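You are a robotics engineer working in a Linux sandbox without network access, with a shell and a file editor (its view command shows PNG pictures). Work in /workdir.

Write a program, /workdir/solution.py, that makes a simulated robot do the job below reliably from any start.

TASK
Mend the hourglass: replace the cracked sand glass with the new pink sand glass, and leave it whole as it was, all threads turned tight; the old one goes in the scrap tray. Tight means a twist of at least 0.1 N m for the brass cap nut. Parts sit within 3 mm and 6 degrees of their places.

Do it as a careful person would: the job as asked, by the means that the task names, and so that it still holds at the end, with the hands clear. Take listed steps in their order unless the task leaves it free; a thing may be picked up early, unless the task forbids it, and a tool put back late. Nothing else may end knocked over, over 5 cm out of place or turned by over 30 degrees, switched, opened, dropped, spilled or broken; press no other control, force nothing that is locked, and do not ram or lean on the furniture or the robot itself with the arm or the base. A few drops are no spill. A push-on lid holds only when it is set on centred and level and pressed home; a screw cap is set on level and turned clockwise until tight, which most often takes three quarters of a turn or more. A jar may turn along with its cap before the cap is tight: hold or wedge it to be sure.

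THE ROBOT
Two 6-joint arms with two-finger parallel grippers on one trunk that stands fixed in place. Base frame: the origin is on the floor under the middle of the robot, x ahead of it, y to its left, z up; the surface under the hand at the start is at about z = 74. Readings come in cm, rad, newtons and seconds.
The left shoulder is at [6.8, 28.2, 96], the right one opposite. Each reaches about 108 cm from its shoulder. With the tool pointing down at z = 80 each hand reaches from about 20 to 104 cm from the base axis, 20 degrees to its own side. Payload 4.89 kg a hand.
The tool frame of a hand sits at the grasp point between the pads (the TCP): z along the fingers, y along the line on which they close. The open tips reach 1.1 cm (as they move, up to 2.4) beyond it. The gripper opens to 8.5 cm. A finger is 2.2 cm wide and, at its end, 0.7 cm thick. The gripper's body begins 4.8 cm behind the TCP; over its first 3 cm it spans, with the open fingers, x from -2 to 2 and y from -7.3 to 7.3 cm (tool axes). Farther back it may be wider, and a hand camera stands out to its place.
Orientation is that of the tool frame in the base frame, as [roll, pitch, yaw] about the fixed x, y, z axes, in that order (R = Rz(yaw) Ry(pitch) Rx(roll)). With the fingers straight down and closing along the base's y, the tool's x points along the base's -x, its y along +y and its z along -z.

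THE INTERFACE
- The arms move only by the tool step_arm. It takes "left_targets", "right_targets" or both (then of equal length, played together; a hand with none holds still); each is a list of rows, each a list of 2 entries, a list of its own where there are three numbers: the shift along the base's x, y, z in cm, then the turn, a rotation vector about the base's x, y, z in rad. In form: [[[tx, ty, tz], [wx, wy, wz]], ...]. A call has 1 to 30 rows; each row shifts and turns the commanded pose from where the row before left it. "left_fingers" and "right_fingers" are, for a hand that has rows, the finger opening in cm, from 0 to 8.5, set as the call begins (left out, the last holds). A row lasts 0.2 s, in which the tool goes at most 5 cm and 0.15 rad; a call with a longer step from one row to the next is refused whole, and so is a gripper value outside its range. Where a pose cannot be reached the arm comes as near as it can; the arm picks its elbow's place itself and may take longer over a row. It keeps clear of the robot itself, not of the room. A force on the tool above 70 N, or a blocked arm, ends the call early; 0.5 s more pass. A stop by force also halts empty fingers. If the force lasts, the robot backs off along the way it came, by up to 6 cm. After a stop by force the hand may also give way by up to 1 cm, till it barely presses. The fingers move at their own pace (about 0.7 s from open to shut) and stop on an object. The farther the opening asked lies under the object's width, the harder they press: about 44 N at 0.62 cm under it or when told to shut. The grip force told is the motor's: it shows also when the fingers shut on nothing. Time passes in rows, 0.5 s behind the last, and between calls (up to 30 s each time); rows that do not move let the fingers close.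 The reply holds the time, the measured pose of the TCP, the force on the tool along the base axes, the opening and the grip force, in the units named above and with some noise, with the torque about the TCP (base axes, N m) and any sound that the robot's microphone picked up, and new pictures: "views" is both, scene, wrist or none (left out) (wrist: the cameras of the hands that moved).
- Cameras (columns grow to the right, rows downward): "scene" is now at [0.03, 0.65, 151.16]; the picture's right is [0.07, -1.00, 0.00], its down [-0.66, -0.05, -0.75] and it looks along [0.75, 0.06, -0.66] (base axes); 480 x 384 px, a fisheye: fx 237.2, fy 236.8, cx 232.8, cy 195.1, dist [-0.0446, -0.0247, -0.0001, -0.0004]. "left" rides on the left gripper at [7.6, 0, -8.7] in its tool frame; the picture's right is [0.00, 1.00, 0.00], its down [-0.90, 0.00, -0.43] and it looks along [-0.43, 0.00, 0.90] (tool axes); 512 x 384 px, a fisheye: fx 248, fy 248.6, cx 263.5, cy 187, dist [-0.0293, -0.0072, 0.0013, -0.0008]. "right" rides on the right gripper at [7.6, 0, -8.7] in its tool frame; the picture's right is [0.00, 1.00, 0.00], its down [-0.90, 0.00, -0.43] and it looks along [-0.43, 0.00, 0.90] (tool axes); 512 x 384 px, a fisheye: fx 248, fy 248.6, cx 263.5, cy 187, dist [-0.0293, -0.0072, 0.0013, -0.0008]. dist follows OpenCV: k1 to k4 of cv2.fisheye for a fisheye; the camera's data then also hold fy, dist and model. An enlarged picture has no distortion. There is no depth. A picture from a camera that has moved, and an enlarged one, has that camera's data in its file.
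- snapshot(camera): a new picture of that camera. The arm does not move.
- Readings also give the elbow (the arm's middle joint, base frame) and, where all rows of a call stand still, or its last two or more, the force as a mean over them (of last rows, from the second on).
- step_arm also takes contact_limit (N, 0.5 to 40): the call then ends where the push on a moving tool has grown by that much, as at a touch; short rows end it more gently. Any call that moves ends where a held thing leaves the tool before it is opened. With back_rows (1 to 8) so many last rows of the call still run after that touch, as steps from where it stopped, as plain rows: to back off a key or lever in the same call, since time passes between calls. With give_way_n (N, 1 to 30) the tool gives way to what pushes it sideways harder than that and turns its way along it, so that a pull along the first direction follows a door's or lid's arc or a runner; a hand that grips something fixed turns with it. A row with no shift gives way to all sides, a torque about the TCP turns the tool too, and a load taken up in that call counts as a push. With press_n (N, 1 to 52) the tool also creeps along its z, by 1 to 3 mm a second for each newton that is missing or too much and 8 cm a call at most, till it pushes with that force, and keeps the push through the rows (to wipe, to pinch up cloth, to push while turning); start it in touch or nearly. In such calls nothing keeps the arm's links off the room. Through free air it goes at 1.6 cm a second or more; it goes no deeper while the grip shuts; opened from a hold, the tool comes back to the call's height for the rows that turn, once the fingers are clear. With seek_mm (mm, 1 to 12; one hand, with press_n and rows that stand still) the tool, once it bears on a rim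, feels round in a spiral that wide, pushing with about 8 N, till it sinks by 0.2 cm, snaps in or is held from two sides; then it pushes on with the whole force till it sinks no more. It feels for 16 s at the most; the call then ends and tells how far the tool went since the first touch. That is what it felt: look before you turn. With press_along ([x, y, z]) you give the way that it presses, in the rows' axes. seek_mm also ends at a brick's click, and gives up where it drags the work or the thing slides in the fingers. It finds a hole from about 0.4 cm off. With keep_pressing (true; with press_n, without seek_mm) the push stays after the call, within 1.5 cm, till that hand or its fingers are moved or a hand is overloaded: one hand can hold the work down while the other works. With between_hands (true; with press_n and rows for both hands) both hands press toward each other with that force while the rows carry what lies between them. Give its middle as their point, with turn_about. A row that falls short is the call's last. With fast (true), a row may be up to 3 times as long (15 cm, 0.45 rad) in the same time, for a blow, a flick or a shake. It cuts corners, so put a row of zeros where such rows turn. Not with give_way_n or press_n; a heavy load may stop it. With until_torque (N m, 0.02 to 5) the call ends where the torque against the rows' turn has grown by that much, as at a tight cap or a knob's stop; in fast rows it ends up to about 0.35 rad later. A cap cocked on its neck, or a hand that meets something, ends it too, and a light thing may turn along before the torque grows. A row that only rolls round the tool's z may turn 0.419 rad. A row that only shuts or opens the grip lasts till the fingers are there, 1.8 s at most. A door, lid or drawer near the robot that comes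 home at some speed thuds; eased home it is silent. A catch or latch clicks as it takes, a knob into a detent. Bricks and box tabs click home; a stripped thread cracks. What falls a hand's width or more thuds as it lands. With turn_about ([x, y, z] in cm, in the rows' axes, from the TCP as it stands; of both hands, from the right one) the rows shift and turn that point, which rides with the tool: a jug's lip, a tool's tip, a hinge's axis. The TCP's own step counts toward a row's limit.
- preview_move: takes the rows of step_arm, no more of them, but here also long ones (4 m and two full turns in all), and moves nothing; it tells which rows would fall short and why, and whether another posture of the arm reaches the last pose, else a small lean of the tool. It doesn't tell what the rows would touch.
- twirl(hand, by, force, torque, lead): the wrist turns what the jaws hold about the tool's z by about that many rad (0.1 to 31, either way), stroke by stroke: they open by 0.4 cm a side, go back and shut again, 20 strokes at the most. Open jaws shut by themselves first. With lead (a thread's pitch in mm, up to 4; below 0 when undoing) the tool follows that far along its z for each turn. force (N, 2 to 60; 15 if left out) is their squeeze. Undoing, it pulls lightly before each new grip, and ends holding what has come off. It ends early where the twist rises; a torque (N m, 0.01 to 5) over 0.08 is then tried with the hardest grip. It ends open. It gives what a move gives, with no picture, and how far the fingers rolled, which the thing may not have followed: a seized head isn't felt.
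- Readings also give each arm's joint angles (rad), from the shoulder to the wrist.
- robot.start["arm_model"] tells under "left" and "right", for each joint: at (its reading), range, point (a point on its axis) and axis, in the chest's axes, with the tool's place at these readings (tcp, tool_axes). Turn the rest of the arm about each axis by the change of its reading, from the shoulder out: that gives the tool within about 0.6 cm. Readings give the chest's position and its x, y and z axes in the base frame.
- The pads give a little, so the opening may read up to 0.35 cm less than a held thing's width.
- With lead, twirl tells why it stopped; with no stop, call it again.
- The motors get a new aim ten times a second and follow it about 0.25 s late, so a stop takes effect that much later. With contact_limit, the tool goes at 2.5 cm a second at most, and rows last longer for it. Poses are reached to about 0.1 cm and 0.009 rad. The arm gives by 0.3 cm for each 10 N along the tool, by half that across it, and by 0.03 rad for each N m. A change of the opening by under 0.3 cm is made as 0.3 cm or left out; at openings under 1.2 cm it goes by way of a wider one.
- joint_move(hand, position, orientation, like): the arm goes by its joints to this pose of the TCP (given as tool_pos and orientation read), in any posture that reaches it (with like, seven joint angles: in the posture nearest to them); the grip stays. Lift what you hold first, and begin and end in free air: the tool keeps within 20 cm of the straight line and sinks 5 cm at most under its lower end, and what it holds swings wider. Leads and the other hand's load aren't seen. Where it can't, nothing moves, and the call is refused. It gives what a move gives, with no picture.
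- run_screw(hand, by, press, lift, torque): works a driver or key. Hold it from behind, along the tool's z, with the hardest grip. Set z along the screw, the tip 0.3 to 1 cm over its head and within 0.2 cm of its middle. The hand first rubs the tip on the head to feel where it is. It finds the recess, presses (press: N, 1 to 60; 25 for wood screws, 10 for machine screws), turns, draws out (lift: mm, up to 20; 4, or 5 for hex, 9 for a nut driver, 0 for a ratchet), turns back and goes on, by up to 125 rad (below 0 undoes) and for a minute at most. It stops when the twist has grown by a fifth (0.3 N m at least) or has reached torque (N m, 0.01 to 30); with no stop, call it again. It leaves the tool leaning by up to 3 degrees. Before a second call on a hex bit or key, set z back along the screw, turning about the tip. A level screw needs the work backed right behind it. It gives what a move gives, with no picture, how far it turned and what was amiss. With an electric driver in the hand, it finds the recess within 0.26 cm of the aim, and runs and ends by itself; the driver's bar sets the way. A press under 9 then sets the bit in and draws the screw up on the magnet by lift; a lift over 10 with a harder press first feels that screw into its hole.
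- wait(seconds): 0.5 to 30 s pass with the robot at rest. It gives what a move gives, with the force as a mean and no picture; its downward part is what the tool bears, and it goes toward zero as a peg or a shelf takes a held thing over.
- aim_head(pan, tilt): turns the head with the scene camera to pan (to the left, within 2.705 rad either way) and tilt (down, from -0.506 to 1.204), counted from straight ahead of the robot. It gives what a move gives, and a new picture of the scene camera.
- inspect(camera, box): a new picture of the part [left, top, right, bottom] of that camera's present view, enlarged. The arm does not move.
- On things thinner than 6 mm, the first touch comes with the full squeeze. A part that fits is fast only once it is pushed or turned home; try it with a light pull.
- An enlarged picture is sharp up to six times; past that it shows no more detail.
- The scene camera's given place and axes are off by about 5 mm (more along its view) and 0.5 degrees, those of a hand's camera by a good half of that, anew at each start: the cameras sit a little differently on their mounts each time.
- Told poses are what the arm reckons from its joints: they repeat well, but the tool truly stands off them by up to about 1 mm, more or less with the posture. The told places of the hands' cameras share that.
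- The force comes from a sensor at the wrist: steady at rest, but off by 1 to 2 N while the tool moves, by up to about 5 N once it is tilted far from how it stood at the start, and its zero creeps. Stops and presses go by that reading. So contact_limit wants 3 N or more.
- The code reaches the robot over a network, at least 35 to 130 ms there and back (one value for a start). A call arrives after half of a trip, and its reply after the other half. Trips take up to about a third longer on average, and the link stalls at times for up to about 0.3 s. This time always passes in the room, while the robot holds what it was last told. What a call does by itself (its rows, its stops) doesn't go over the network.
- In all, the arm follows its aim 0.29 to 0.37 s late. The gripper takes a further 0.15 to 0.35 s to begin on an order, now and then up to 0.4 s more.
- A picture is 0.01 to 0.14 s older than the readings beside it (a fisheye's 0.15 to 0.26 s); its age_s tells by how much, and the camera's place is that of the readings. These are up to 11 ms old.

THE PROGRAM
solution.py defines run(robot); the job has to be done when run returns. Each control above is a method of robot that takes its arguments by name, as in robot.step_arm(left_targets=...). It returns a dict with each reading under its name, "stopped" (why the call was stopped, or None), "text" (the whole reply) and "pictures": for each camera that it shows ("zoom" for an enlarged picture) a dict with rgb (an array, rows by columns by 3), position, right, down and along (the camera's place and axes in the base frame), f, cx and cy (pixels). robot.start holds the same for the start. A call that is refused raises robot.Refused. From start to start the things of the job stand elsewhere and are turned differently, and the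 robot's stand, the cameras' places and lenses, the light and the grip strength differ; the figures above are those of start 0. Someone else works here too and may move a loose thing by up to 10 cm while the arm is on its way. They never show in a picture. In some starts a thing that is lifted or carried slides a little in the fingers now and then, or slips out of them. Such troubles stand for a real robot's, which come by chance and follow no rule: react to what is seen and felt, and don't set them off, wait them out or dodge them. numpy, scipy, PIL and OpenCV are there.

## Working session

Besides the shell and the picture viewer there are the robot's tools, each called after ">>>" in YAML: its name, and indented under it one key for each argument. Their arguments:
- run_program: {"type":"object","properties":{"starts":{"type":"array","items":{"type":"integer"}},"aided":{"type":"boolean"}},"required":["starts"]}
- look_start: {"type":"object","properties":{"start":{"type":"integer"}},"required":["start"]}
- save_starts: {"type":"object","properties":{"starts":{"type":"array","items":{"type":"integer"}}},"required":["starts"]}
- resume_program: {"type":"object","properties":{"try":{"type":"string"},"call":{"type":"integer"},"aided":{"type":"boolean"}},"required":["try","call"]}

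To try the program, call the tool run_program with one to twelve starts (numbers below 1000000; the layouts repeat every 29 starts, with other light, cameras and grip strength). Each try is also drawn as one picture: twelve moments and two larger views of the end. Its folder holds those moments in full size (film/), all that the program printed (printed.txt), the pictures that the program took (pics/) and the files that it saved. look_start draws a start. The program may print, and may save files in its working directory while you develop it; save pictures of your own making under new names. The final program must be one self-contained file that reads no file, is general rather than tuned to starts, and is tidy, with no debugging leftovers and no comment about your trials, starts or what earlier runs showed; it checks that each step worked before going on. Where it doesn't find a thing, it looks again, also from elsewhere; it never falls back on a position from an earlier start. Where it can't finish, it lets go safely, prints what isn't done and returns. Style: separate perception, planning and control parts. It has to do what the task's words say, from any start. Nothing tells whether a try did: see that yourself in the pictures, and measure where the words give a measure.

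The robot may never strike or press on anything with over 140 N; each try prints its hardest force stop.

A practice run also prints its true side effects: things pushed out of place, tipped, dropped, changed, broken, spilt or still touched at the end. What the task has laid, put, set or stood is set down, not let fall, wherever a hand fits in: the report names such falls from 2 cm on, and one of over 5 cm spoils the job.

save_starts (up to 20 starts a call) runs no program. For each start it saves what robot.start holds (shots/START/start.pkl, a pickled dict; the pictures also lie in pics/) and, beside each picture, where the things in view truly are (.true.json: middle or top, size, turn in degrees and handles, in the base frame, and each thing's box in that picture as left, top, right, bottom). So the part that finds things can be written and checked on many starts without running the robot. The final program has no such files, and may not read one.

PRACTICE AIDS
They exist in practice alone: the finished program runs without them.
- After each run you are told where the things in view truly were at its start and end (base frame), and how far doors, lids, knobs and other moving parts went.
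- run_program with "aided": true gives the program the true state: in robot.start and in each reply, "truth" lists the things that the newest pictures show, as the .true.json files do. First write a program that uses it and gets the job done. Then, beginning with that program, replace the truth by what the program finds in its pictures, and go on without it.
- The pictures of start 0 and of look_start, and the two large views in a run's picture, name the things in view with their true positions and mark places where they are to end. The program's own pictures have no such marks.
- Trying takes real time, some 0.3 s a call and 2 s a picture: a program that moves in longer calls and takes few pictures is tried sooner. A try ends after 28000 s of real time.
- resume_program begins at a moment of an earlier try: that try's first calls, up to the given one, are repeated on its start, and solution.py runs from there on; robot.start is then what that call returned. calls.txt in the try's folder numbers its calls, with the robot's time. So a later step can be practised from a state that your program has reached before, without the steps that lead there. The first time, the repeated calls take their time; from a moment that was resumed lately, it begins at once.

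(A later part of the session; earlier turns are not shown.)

View /tmp/a.png

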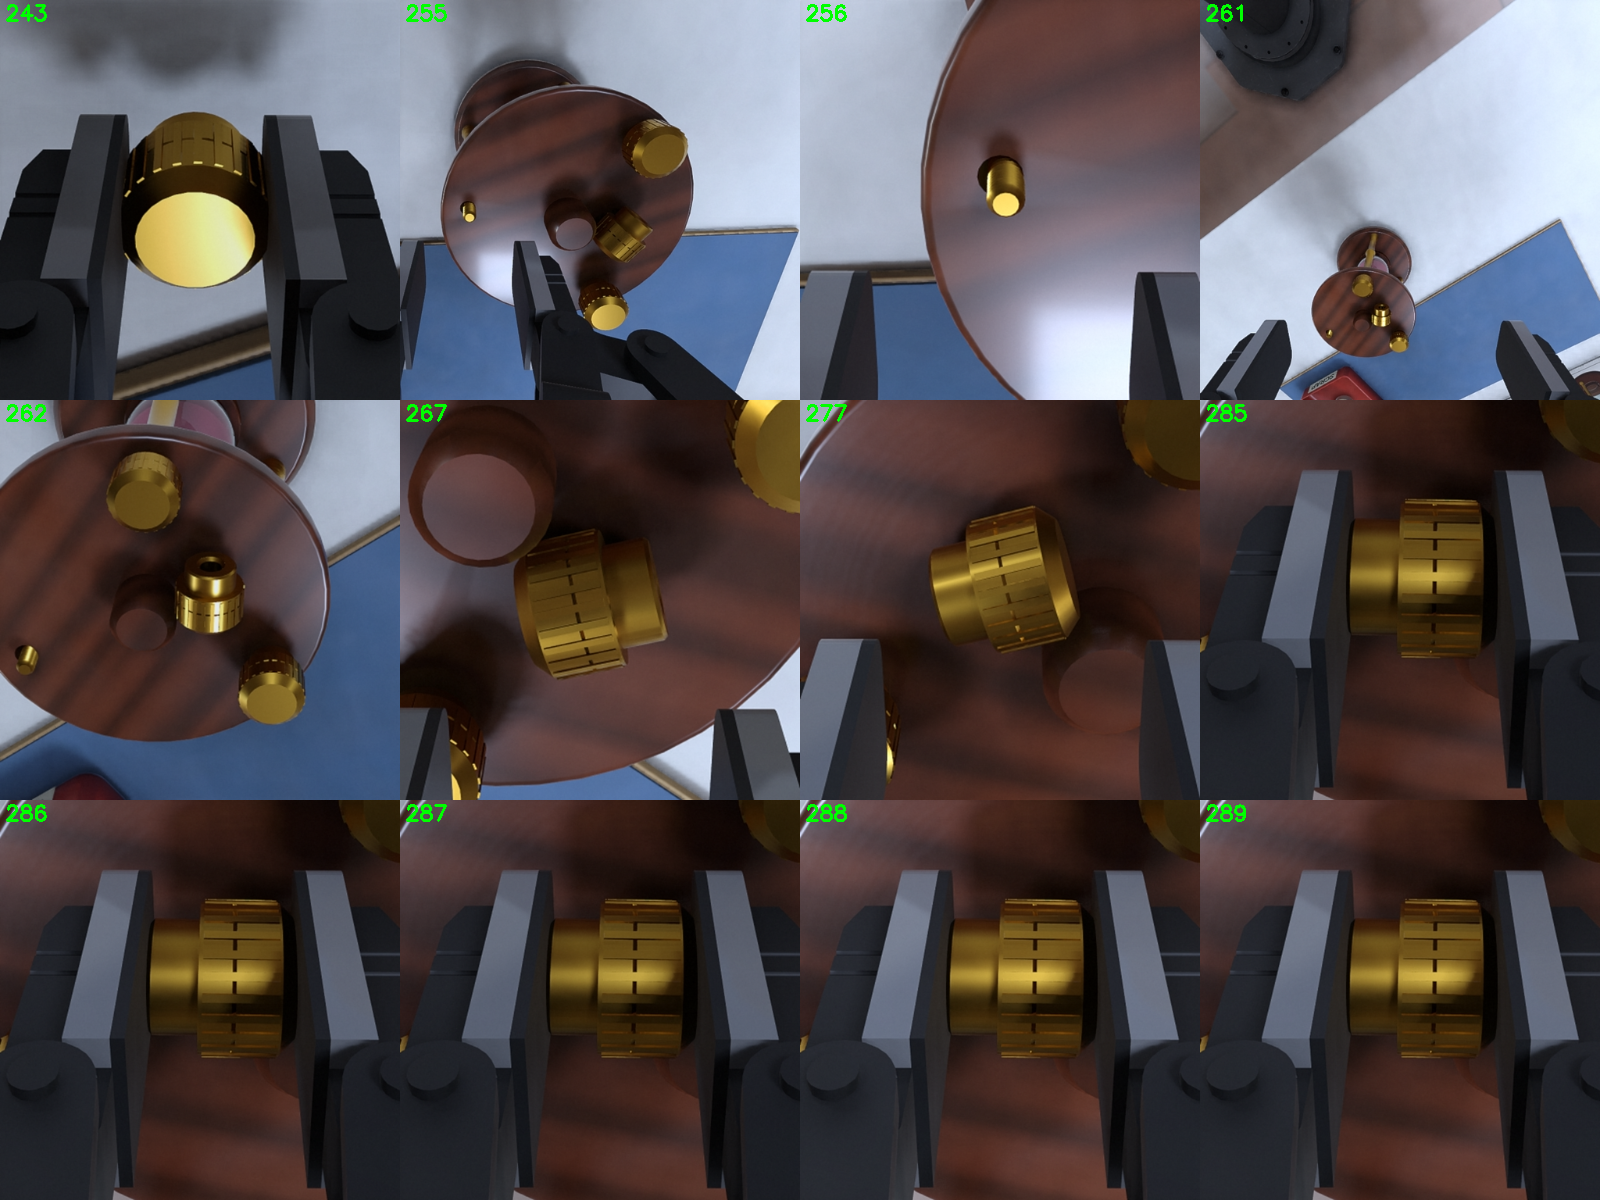

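```bash
cd /workdir && wc -l src/*.py && cat src/a_geometry.py src/b_shapes.py src/c_vision.py
```

```text
   99 src/a_geometry.py
  110 src/b_shapes.py
  164 src/c_vision.py
  387 src/d_finding.py
  172 src/e_planning.py
  172 src/f_control.py
  412 src/g_skills.py
  328 src/h_job.py
 1844 total
"""Mends the hourglass: swaps its cracked sand glass for the pink one.

Lengths are in cm, angles in rad, places in the robot's base frame.
"""
from dataclasses import dataclass, field, replace
from functools import lru_cache
from itertools import product

import cv2
import numpy as np
from scipy.spatial.transform import Rotation

UP = np.array([0.0, 0.0, 1.0])
TURN = 2 * np.pi


class Trouble(Exception):
    """A step did not work."""


def turned(vector):
    return Rotation.from_rotvec(vector).as_matrix()


def turn_between(start, end):
    return Rotation.from_matrix(end @ start.T).as_rotvec()


def aligning(vector, goal):
    """The least turn that takes one unit vector to another."""
    axis = np.cross(vector, goal)
    return turned(axis * np.arctan2(np.linalg.norm(axis), vector @ goal) / max(np.linalg.norm(axis), 1e-9))


def angle_between(vector, other):
    return np.arctan2(np.linalg.norm(np.cross(vector, other)), np.dot(vector, other))


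def heading(angle):
    return np.array([np.cos(angle), np.sin(angle), 0.0])


def bearing(vector):
    return np.arctan2(vector[1], vector[0])


def wrapped(angle, period=TURN):
    return (angle + period / 2) % period - period / 2


def span(vector):
    """Length of the level part of a vector."""
    return np.hypot(vector[0], vector[1])


def at_height(point, z):
    return np.array([point[0], point[1], z])


def circle(centre, radius, count=12):
    return np.array([centre + radius * heading(k * TURN / count) for k in range(count)])


@dataclass
class Pose:
    """Place and axes (columns) of a body."""
    place: np.ndarray
    axes: np.ndarray = field(default_factory=lambda: np.eye(3))

    @staticmethod
    def upright(place, yaw=0.0):
        return Pose(np.array(place, float), turned(UP * yaw))

    @property
    def yaw(self):
        return bearing(self.axes[:, 0])

    @property
    def tilt(self):
        return angle_between(self.axes[:, 2], UP)

    def out(self, points):
        return np.asarray(points) @ self.axes.T + self.place

    def into(self, points):
        return (np.asarray(points) - self.place) @ self.axes

    def __matmul__(self, other):
        return Pose(self.out(other.place), self.axes @ other.axes)

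    def inverse(self):
        return Pose(-self.place @ self.axes, self.axes.T)

    def shifted(self, shift):
        return Pose(self.place + shift, self.axes)

    def nudged(self, change):
        """Shifted by change[:3] and turned about its own place by change[3:]."""
        return Pose(self.place + change[:3], turned(change[3:]) @ self.axes)


# ---------------------------------------------------------------------------
# Perception: shapes of the parts
# ---------------------------------------------------------------------------

POST_CIRCLE = 4.7
POSTS = [POST_CIRCLE * heading(k * TURN / 3) for k in range(3)]
GLASS_SEAT = 1.8        # heights over the foot of the frame
SHOULDER = 15.0
PLATE_TOP = 16.2
STUD_TOP = 17.0
KNOB_HEIGHT = 1.6       # over the top of the plate
NUT_HEIGHT = 2.0
GLASS_HEIGHT = 13.04
PITCH = 0.1
THREAD = 0.6            # a nut starts on its thread this high over its seat
BOARD_THICKNESS = 0.7
TRAY_SIZE = np.array([12.0, 18.0])
TRAY_FLOOR, TRAY_RIM = 0.4, 3.0


class Lathe:
    """A solid of revolution, given by its profile of (radius, height) from the bottom up."""

    def __init__(self, name, profile, at=(0, 0, 0), creases=(), opaque=True, spacing=0.12):
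        self.name, self.at = name, np.array(at, float)
        self.creases, self.opaque, self.spacing = creases, opaque, spacing
        self.profile = np.array([(0, profile[0][1]), *profile, (0, profile[-1][1])], float)
        step = np.diff(self.profile, axis=0)
        self.normals = np.c_[step[:, 1], -step[:, 0]] / np.linalg.norm(step, axis=1)[:, None]

    def moved(self, name, shift):
        return Lathe(name, self.profile[1:-1], self.at + shift, self.creases, self.opaque, self.spacing)

    def holds(self, points):
        local = points - self.at
        radii, heights = self.profile[1:-1].T
        radius = np.interp(local[..., 2], heights, radii, left=0, right=0)
        return np.hypot(local[..., 0], local[..., 1]) < radius - 0.03

    def edges(self, eye):
        """Points and tangents of the outline and the creases as seen from the eye."""
        eye = eye - self.at
        away, side = max(span(eye), 1e-6), bearing(eye)
        radial, vertical = self.normals.T
        lead = vertical * (eye[2] - self.profile[:-1, 1]) - radial * self.profile[:-1, 0]
        points, tangents = [np.zeros((0, 3))], [np.zeros((0, 3))]
        for k in range(1, len(self.profile) - 1):
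            radius, height = self.profile[k]
            angle = np.linspace(0, TURN, max(20, int(TURN * radius / self.spacing)), endpoint=False)
            below, above = (lead[j] + radial[j] * away * np.cos(angle - side) > 0 for j in (k - 1, k))
            convex = radial[k - 1] * vertical[k] > vertical[k - 1] * radial[k]
            angle = angle[(convex & (below != above)) | ((k - 1 in self.creases) & below & above)]
            points.append(np.c_[radius * np.cos(angle), radius * np.sin(angle), height + 0 * angle])
            tangents.append(np.c_[-np.sin(angle), np.cos(angle), 0 * angle])
        for k in np.flatnonzero(np.abs(lead) < np.abs(radial) * away):
            step = self.profile[k + 1] - self.profile[k]
            count = int(np.linalg.norm(step) / self.spacing)
            line = self.profile[k] + step * (np.arange(count)[:, None] + 0.5) / max(count, 1)
            for sign in (1, -1):
                plane = np.array([heading(side + sign * np.arccos(-lead[k] / (radial[k] * away))), UP])
                points.append(line @ plane)
                tangents.append(np.tile(step @ plane / np.linalg.norm(step), (count, 1)))
        return np.vstack(points) + self.at, np.vstack(tangents)


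def nut_shape():
    """A cap nut; its origin is the middle of its open end."""
    return [Lathe("nut", [(0.8, 0), (0.8, 0.62), (1.05, 0.63), (1.05, 1.72), (0.8, NUT_HEIGHT)],
                  creases=(4,), spacing=0.08)]


def plate_shape(loose=True):
    """The end plate; its origin is the middle of its top face."""
    shape = [Lathe("plate", [(5.74, -1.2), (5.98, -0.8), (5.98, -0.25), (5.83, 0)], spacing=0.2),
             Lathe("knob", [(0.8, 0), (1.04, 0.34), (1.04, 1.24), (0.83, KNOB_HEIGHT)], creases=(3,))]
    if loose:
        shape.append(Lathe("ring", [(2.6, -1.9), (2.6, -1.2)], creases=(0,), spacing=0.15))
        shape += [Lathe(f"hole{k}", [(0.39, -0.01), (0.39, 0)], post, creases=(1,), opaque=False, spacing=0.07)
                  for k, post in enumerate(POSTS)]
    return shape


def glass_shape(pink):
    """A sand glass; its origin is the middle of the end that holds the sand."""
    half = [(1.78, 0), (1.9, 0.12), (1.92, 0.72), (2.31, 1.52), (2.43, 2.5), (2.29, 3.72), (1.45, 5.08), (0.58, 6.0)]
    profile = half + [(0.35, GLASS_HEIGHT / 2)] + [(radius, GLASS_HEIGHT - z) for radius, z in half[::-1]]
    radius, level = (2.27, 2.93) if pink else (1.98, 1.16)
    return [Lathe("glass", profile, opaque=False, spacing=0.15),
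            Lathe("sand", [(radius, level - 0.01), (radius, level)], creases=(1,), opaque=False)]


def stud_shape(height):
    """The threaded end of a post, so far as it stands out over the origin."""
    return [Lathe("stud", [(0.285, 0), (0.285, height - 0.14), (0.2, height - 0.02)], creases=(2,), spacing=0.05)]


def frame_shape(plate=False, nuts=()):
    """The frame with the parts that are on it; its origin is the middle of its foot."""
    shape = [Lathe("base", [(5.7, 0), (5.98, 0.22), (5.98, 1.05), (5.5, GLASS_SEAT)], spacing=0.35)]
    bare = PLATE_TOP if plate else SHOULDER
    for k, post in enumerate(POSTS):
        shape.append(Lathe(f"post{k}", [(0.44, GLASS_SEAT), (0.44, 14.1)], post, spacing=0.5))
        shape.append(Lathe(f"shoulder{k}", [(0.44, 14.1), (0.635, 14.5), (0.635, SHOULDER)], post, spacing=0.1))
        shape.append(nut_shape()[0].moved(f"nut{k}", post + UP * PLATE_TOP) if k in nuts else
                     stud_shape(STUD_TOP - bare)[0].moved(f"stud{k}", post + UP * bare))
    if plate:
        shape += [lathe.moved(lathe.name, UP * PLATE_TOP) for lathe in plate_shape(loose=False)]
    return shape


# ---------------------------------------------------------------------------
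# Perception: pictures, and fitting shapes to their edges
# ---------------------------------------------------------------------------

SIGHT_STEPS = np.r_[np.arange(0.1, 2.5, 0.15), np.arange(2.5, 22, 0.5)]


def camera_pose(picture):
    return Pose(np.array(picture["position"], float),
                np.array([picture["right"], picture["down"], picture["along"]], float).T)


class View:
    """An enlarged (pinhole) picture. A view from a hand knows where its fingers are."""

    def __init__(self, picture, mount_error, doubt, tool=None, opening=0.0):
        self.rgb = np.asarray(picture["rgb"])[..., :3].astype(np.float32)
        self.told = camera_pose(picture)
        self.focal, self.centre = picture["f"], np.array([picture["cx"], picture["cy"]])
        self.size = np.array(self.rgb.shape[1::-1])
        self.mount_error, self.tool, self.opening = mount_error, tool, opening
        self.doubt = doubt      # how far off the camera's height may be
        self.blockers = []
        smooth = cv2.GaussianBlur(self.rgb, (0, 0), 0.9)
        self.slopes = [cv2.Sobel(smooth, -1, *order, scale=1 / 8) for order in ((1, 0), (0, 1))]
        self.grain = max(0.5, np.percentile(np.linalg.norm(self.slopes[0], axis=2), 40))

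    def camera(self, change=0.0):
        return self.told @ Pose(np.zeros(3)).nudged(self.mount_error + change)

    def project(self, points, change=0.0):
        local = self.camera(change).into(points)
        return self.centre + self.focal * local[..., :2] / np.maximum(local[..., 2:], 0.1)

    def on_level(self, pixels, z):
        """Where the rays through these pixels meet the level plane at height z."""
        camera = self.camera()
        flat = (np.asarray(pixels, float) - self.centre) / self.focal
        rays = np.concatenate([flat, np.ones_like(flat[..., :1])], axis=-1) @ camera.axes.T
        return camera.place + rays * (z - camera.place[2]) / np.minimum(rays[..., 2:], -1e-3)

    def scale(self, point):
        """Pixels to a cm at this point."""
        return self.focal / self.camera().into(point)[2]

    def shows(self, points, bodies=()):
        """Which points are in the picture and not behind the fingers or the (shape, pose) bodies."""
        pixels = self.project(points)
        free = np.all((pixels > 3) & (pixels < self.size - 4), axis=-1)
        rays = self.camera().place - points
        lengths = np.linalg.norm(rays, axis=1)[:, None]
        path = points[:, None] + (rays / lengths)[:, None] * np.minimum(SIGHT_STEPS, lengths)[..., None]
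        for shape, pose in [*bodies, *self.blockers]:
            local = pose.into(path)
            for lathe in shape:
                if lathe.opaque:
                    free &= ~lathe.holds(local).any(axis=1)
        if self.tool is not None:
            x, y, z = np.moveaxis(self.tool.into(path), -1, 0)
            x, y = np.abs(x), np.abs(y) - self.opening / 2
            tips = (x < 1.25) & (y > -0.12) & (y < 1.6) & (z < 2.5 - 0.1 * max(0, self.opening - 3))
            links = (x < 2.1) & (y > -0.12) & (y < 0.8 - z * 1.2) & (z < 0)
            palm = (x < 2.1) & (y < 4) & (z < -4.6)
            free &= ~(tips | links | palm).any(axis=1)
        return free

    @staticmethod
    def sample(image, pixels):
        grid = np.asarray(pixels, np.float32)
        flat = grid.reshape(len(grid), -1, 2)
        values = cv2.remap(image, flat, None, cv2.INTER_LINEAR, borderMode=cv2.BORDER_CONSTANT)
        return values.reshape(grid.shape[:-1] + image.shape[2:])

    def contrast(self, pixels, normals):
        """How clearly an edge runs through these pixels across these normals."""
        along_x, along_y = (self.sample(slope, pixels) for slope in self.slopes)
        across = np.linalg.norm(along_x * normals[..., :1] + along_y * normals[..., 1:], axis=-1)
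        lengthwise = np.linalg.norm(along_y * normals[..., :1] - along_x * normals[..., 1:], axis=-1)
        return np.maximum(across - lengthwise, 0)

    def belief(self, contrast):
        return contrast ** 2 / (contrast ** 2 + (2.0 + 3 * self.grain) ** 2)


class Trace:
    """The edges that a shape at a pose should show in a view."""

    def __init__(self, view, shape, pose):
        self.view = view
        found = [lathe.edges(pose.into(view.camera().place)) for lathe in shape]
        points, tangents = (np.vstack(column) for column in zip(*found))
        names = np.concatenate([[lathe.name] * len(edge[0]) for lathe, edge in zip(shape, found)])
        shown = view.shows(pose.out(points), [(shape, pose)])
        self.points, self.names = points[shown], names[shown]
        self.pixels = view.project(pose.out(self.points))
        ahead = view.project(pose.out(self.points + 0.01 * tangents[shown])) - self.pixels
        self.normals = ahead[:, ::-1] * [1, -1] / np.maximum(np.linalg.norm(ahead, axis=1), 1e-9)[:, None]

    def probe(self, reach):
        """Finds the picture's edges within this many pixels across each expected one."""
        steps = np.arange(-reach - 1, reach + 1.1, 0.5)
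        normals = self.normals[:, None]
        contrast = self.view.contrast(self.pixels[:, None] + normals * steps[:, None], normals)
        before, here, after = contrast[:, :-2], contrast[:, 1:-1], contrast[:, 2:]
        peak = (here > before) & (here >= after)
        self.offsets = steps[1:-1] + 0.25 * peak * (after - before) / np.maximum(2 * here - before - after, 1e-6)
        self.beliefs = peak * self.view.belief(here)
        self.strengths = peak * np.sqrt(here)

    def across(self, pose, change=0.0):
        return np.sum((self.view.project(pose.out(self.points), change) - self.pixels) * self.normals, axis=1)

    def match(self, across, slack):
        """Distance to the likeliest edge of each point, and the weight that it deserves."""
        gaps = self.offsets - across[:, None]
        nearness = 1 / (1 + (gaps / slack) ** 2) ** 2
        best = np.arange(len(gaps)), np.argmax(self.strengths * nearness, axis=1)
        return gaps[best], (self.beliefs * nearness)[best]


@dataclass
class Fit:
    pose: Pose
    support: dict       # for each piece of the shape: the share of its edges that was found
    score: float
    points: int         # how many points of its edges were in sight
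    mount_change: np.ndarray


def fit_shape(views, shape, pose, freedom, reach=0.3, mount_freedom=np.zeros(6)):
    """Refines a pose, and on request the camera's mount, until the shape lies on the views' edges.

    freedom tells how far each of the three shifts and three turns may plausibly go.
    """
    freedom = np.r_[freedom, mount_freedom]
    free = np.flatnonzero(freedom)
    state, traces, weights = np.zeros(12), [], []
    widest = max(3.0, reach * views[0].scale(pose.place))
    for slack in np.geomspace(widest * 0.7, 1.2, 4):
        current = pose.nudged(state[:6])
        traces = [trace for trace in (Trace(view, shape, current) for view in views) if len(trace.points)]
        if not traces:
            return Fit(pose, {}, 0.0, 0, np.zeros(6))

        def across(state):
            return [trace.across(pose.nudged(state[:6]), state[6:]) for trace in traces]

        for trace, offset in zip(traces, across(state)):
            trace.probe(int(2.5 * slack + np.abs(offset).max()))
        here = np.concatenate(across(state))
        slopes = np.array([np.concatenate(across(state + 1e-3 * freedom * np.eye(12)[k])) - here
                           for k in free]).T / 1e-3
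        for _ in range(8):
            gaps, weights = (np.concatenate(column) for column in zip(
                *(trace.match(offset, slack) for trace, offset in zip(traces, across(state)))))
            weighted = slopes.T * weights / (3 * slack) ** 2
            step = np.linalg.solve(weighted @ slopes + np.eye(len(free)),
                                   weighted @ gaps - state[free] / freedom[free])
            state[free] += step * freedom[free]
    names = np.concatenate([trace.names for trace in traces])
    support = {name: weights[names == name].mean() for name in set(names)}
    return Fit(pose.nudged(state[:6]), support, weights.mean(), len(weights), state[6:])
```

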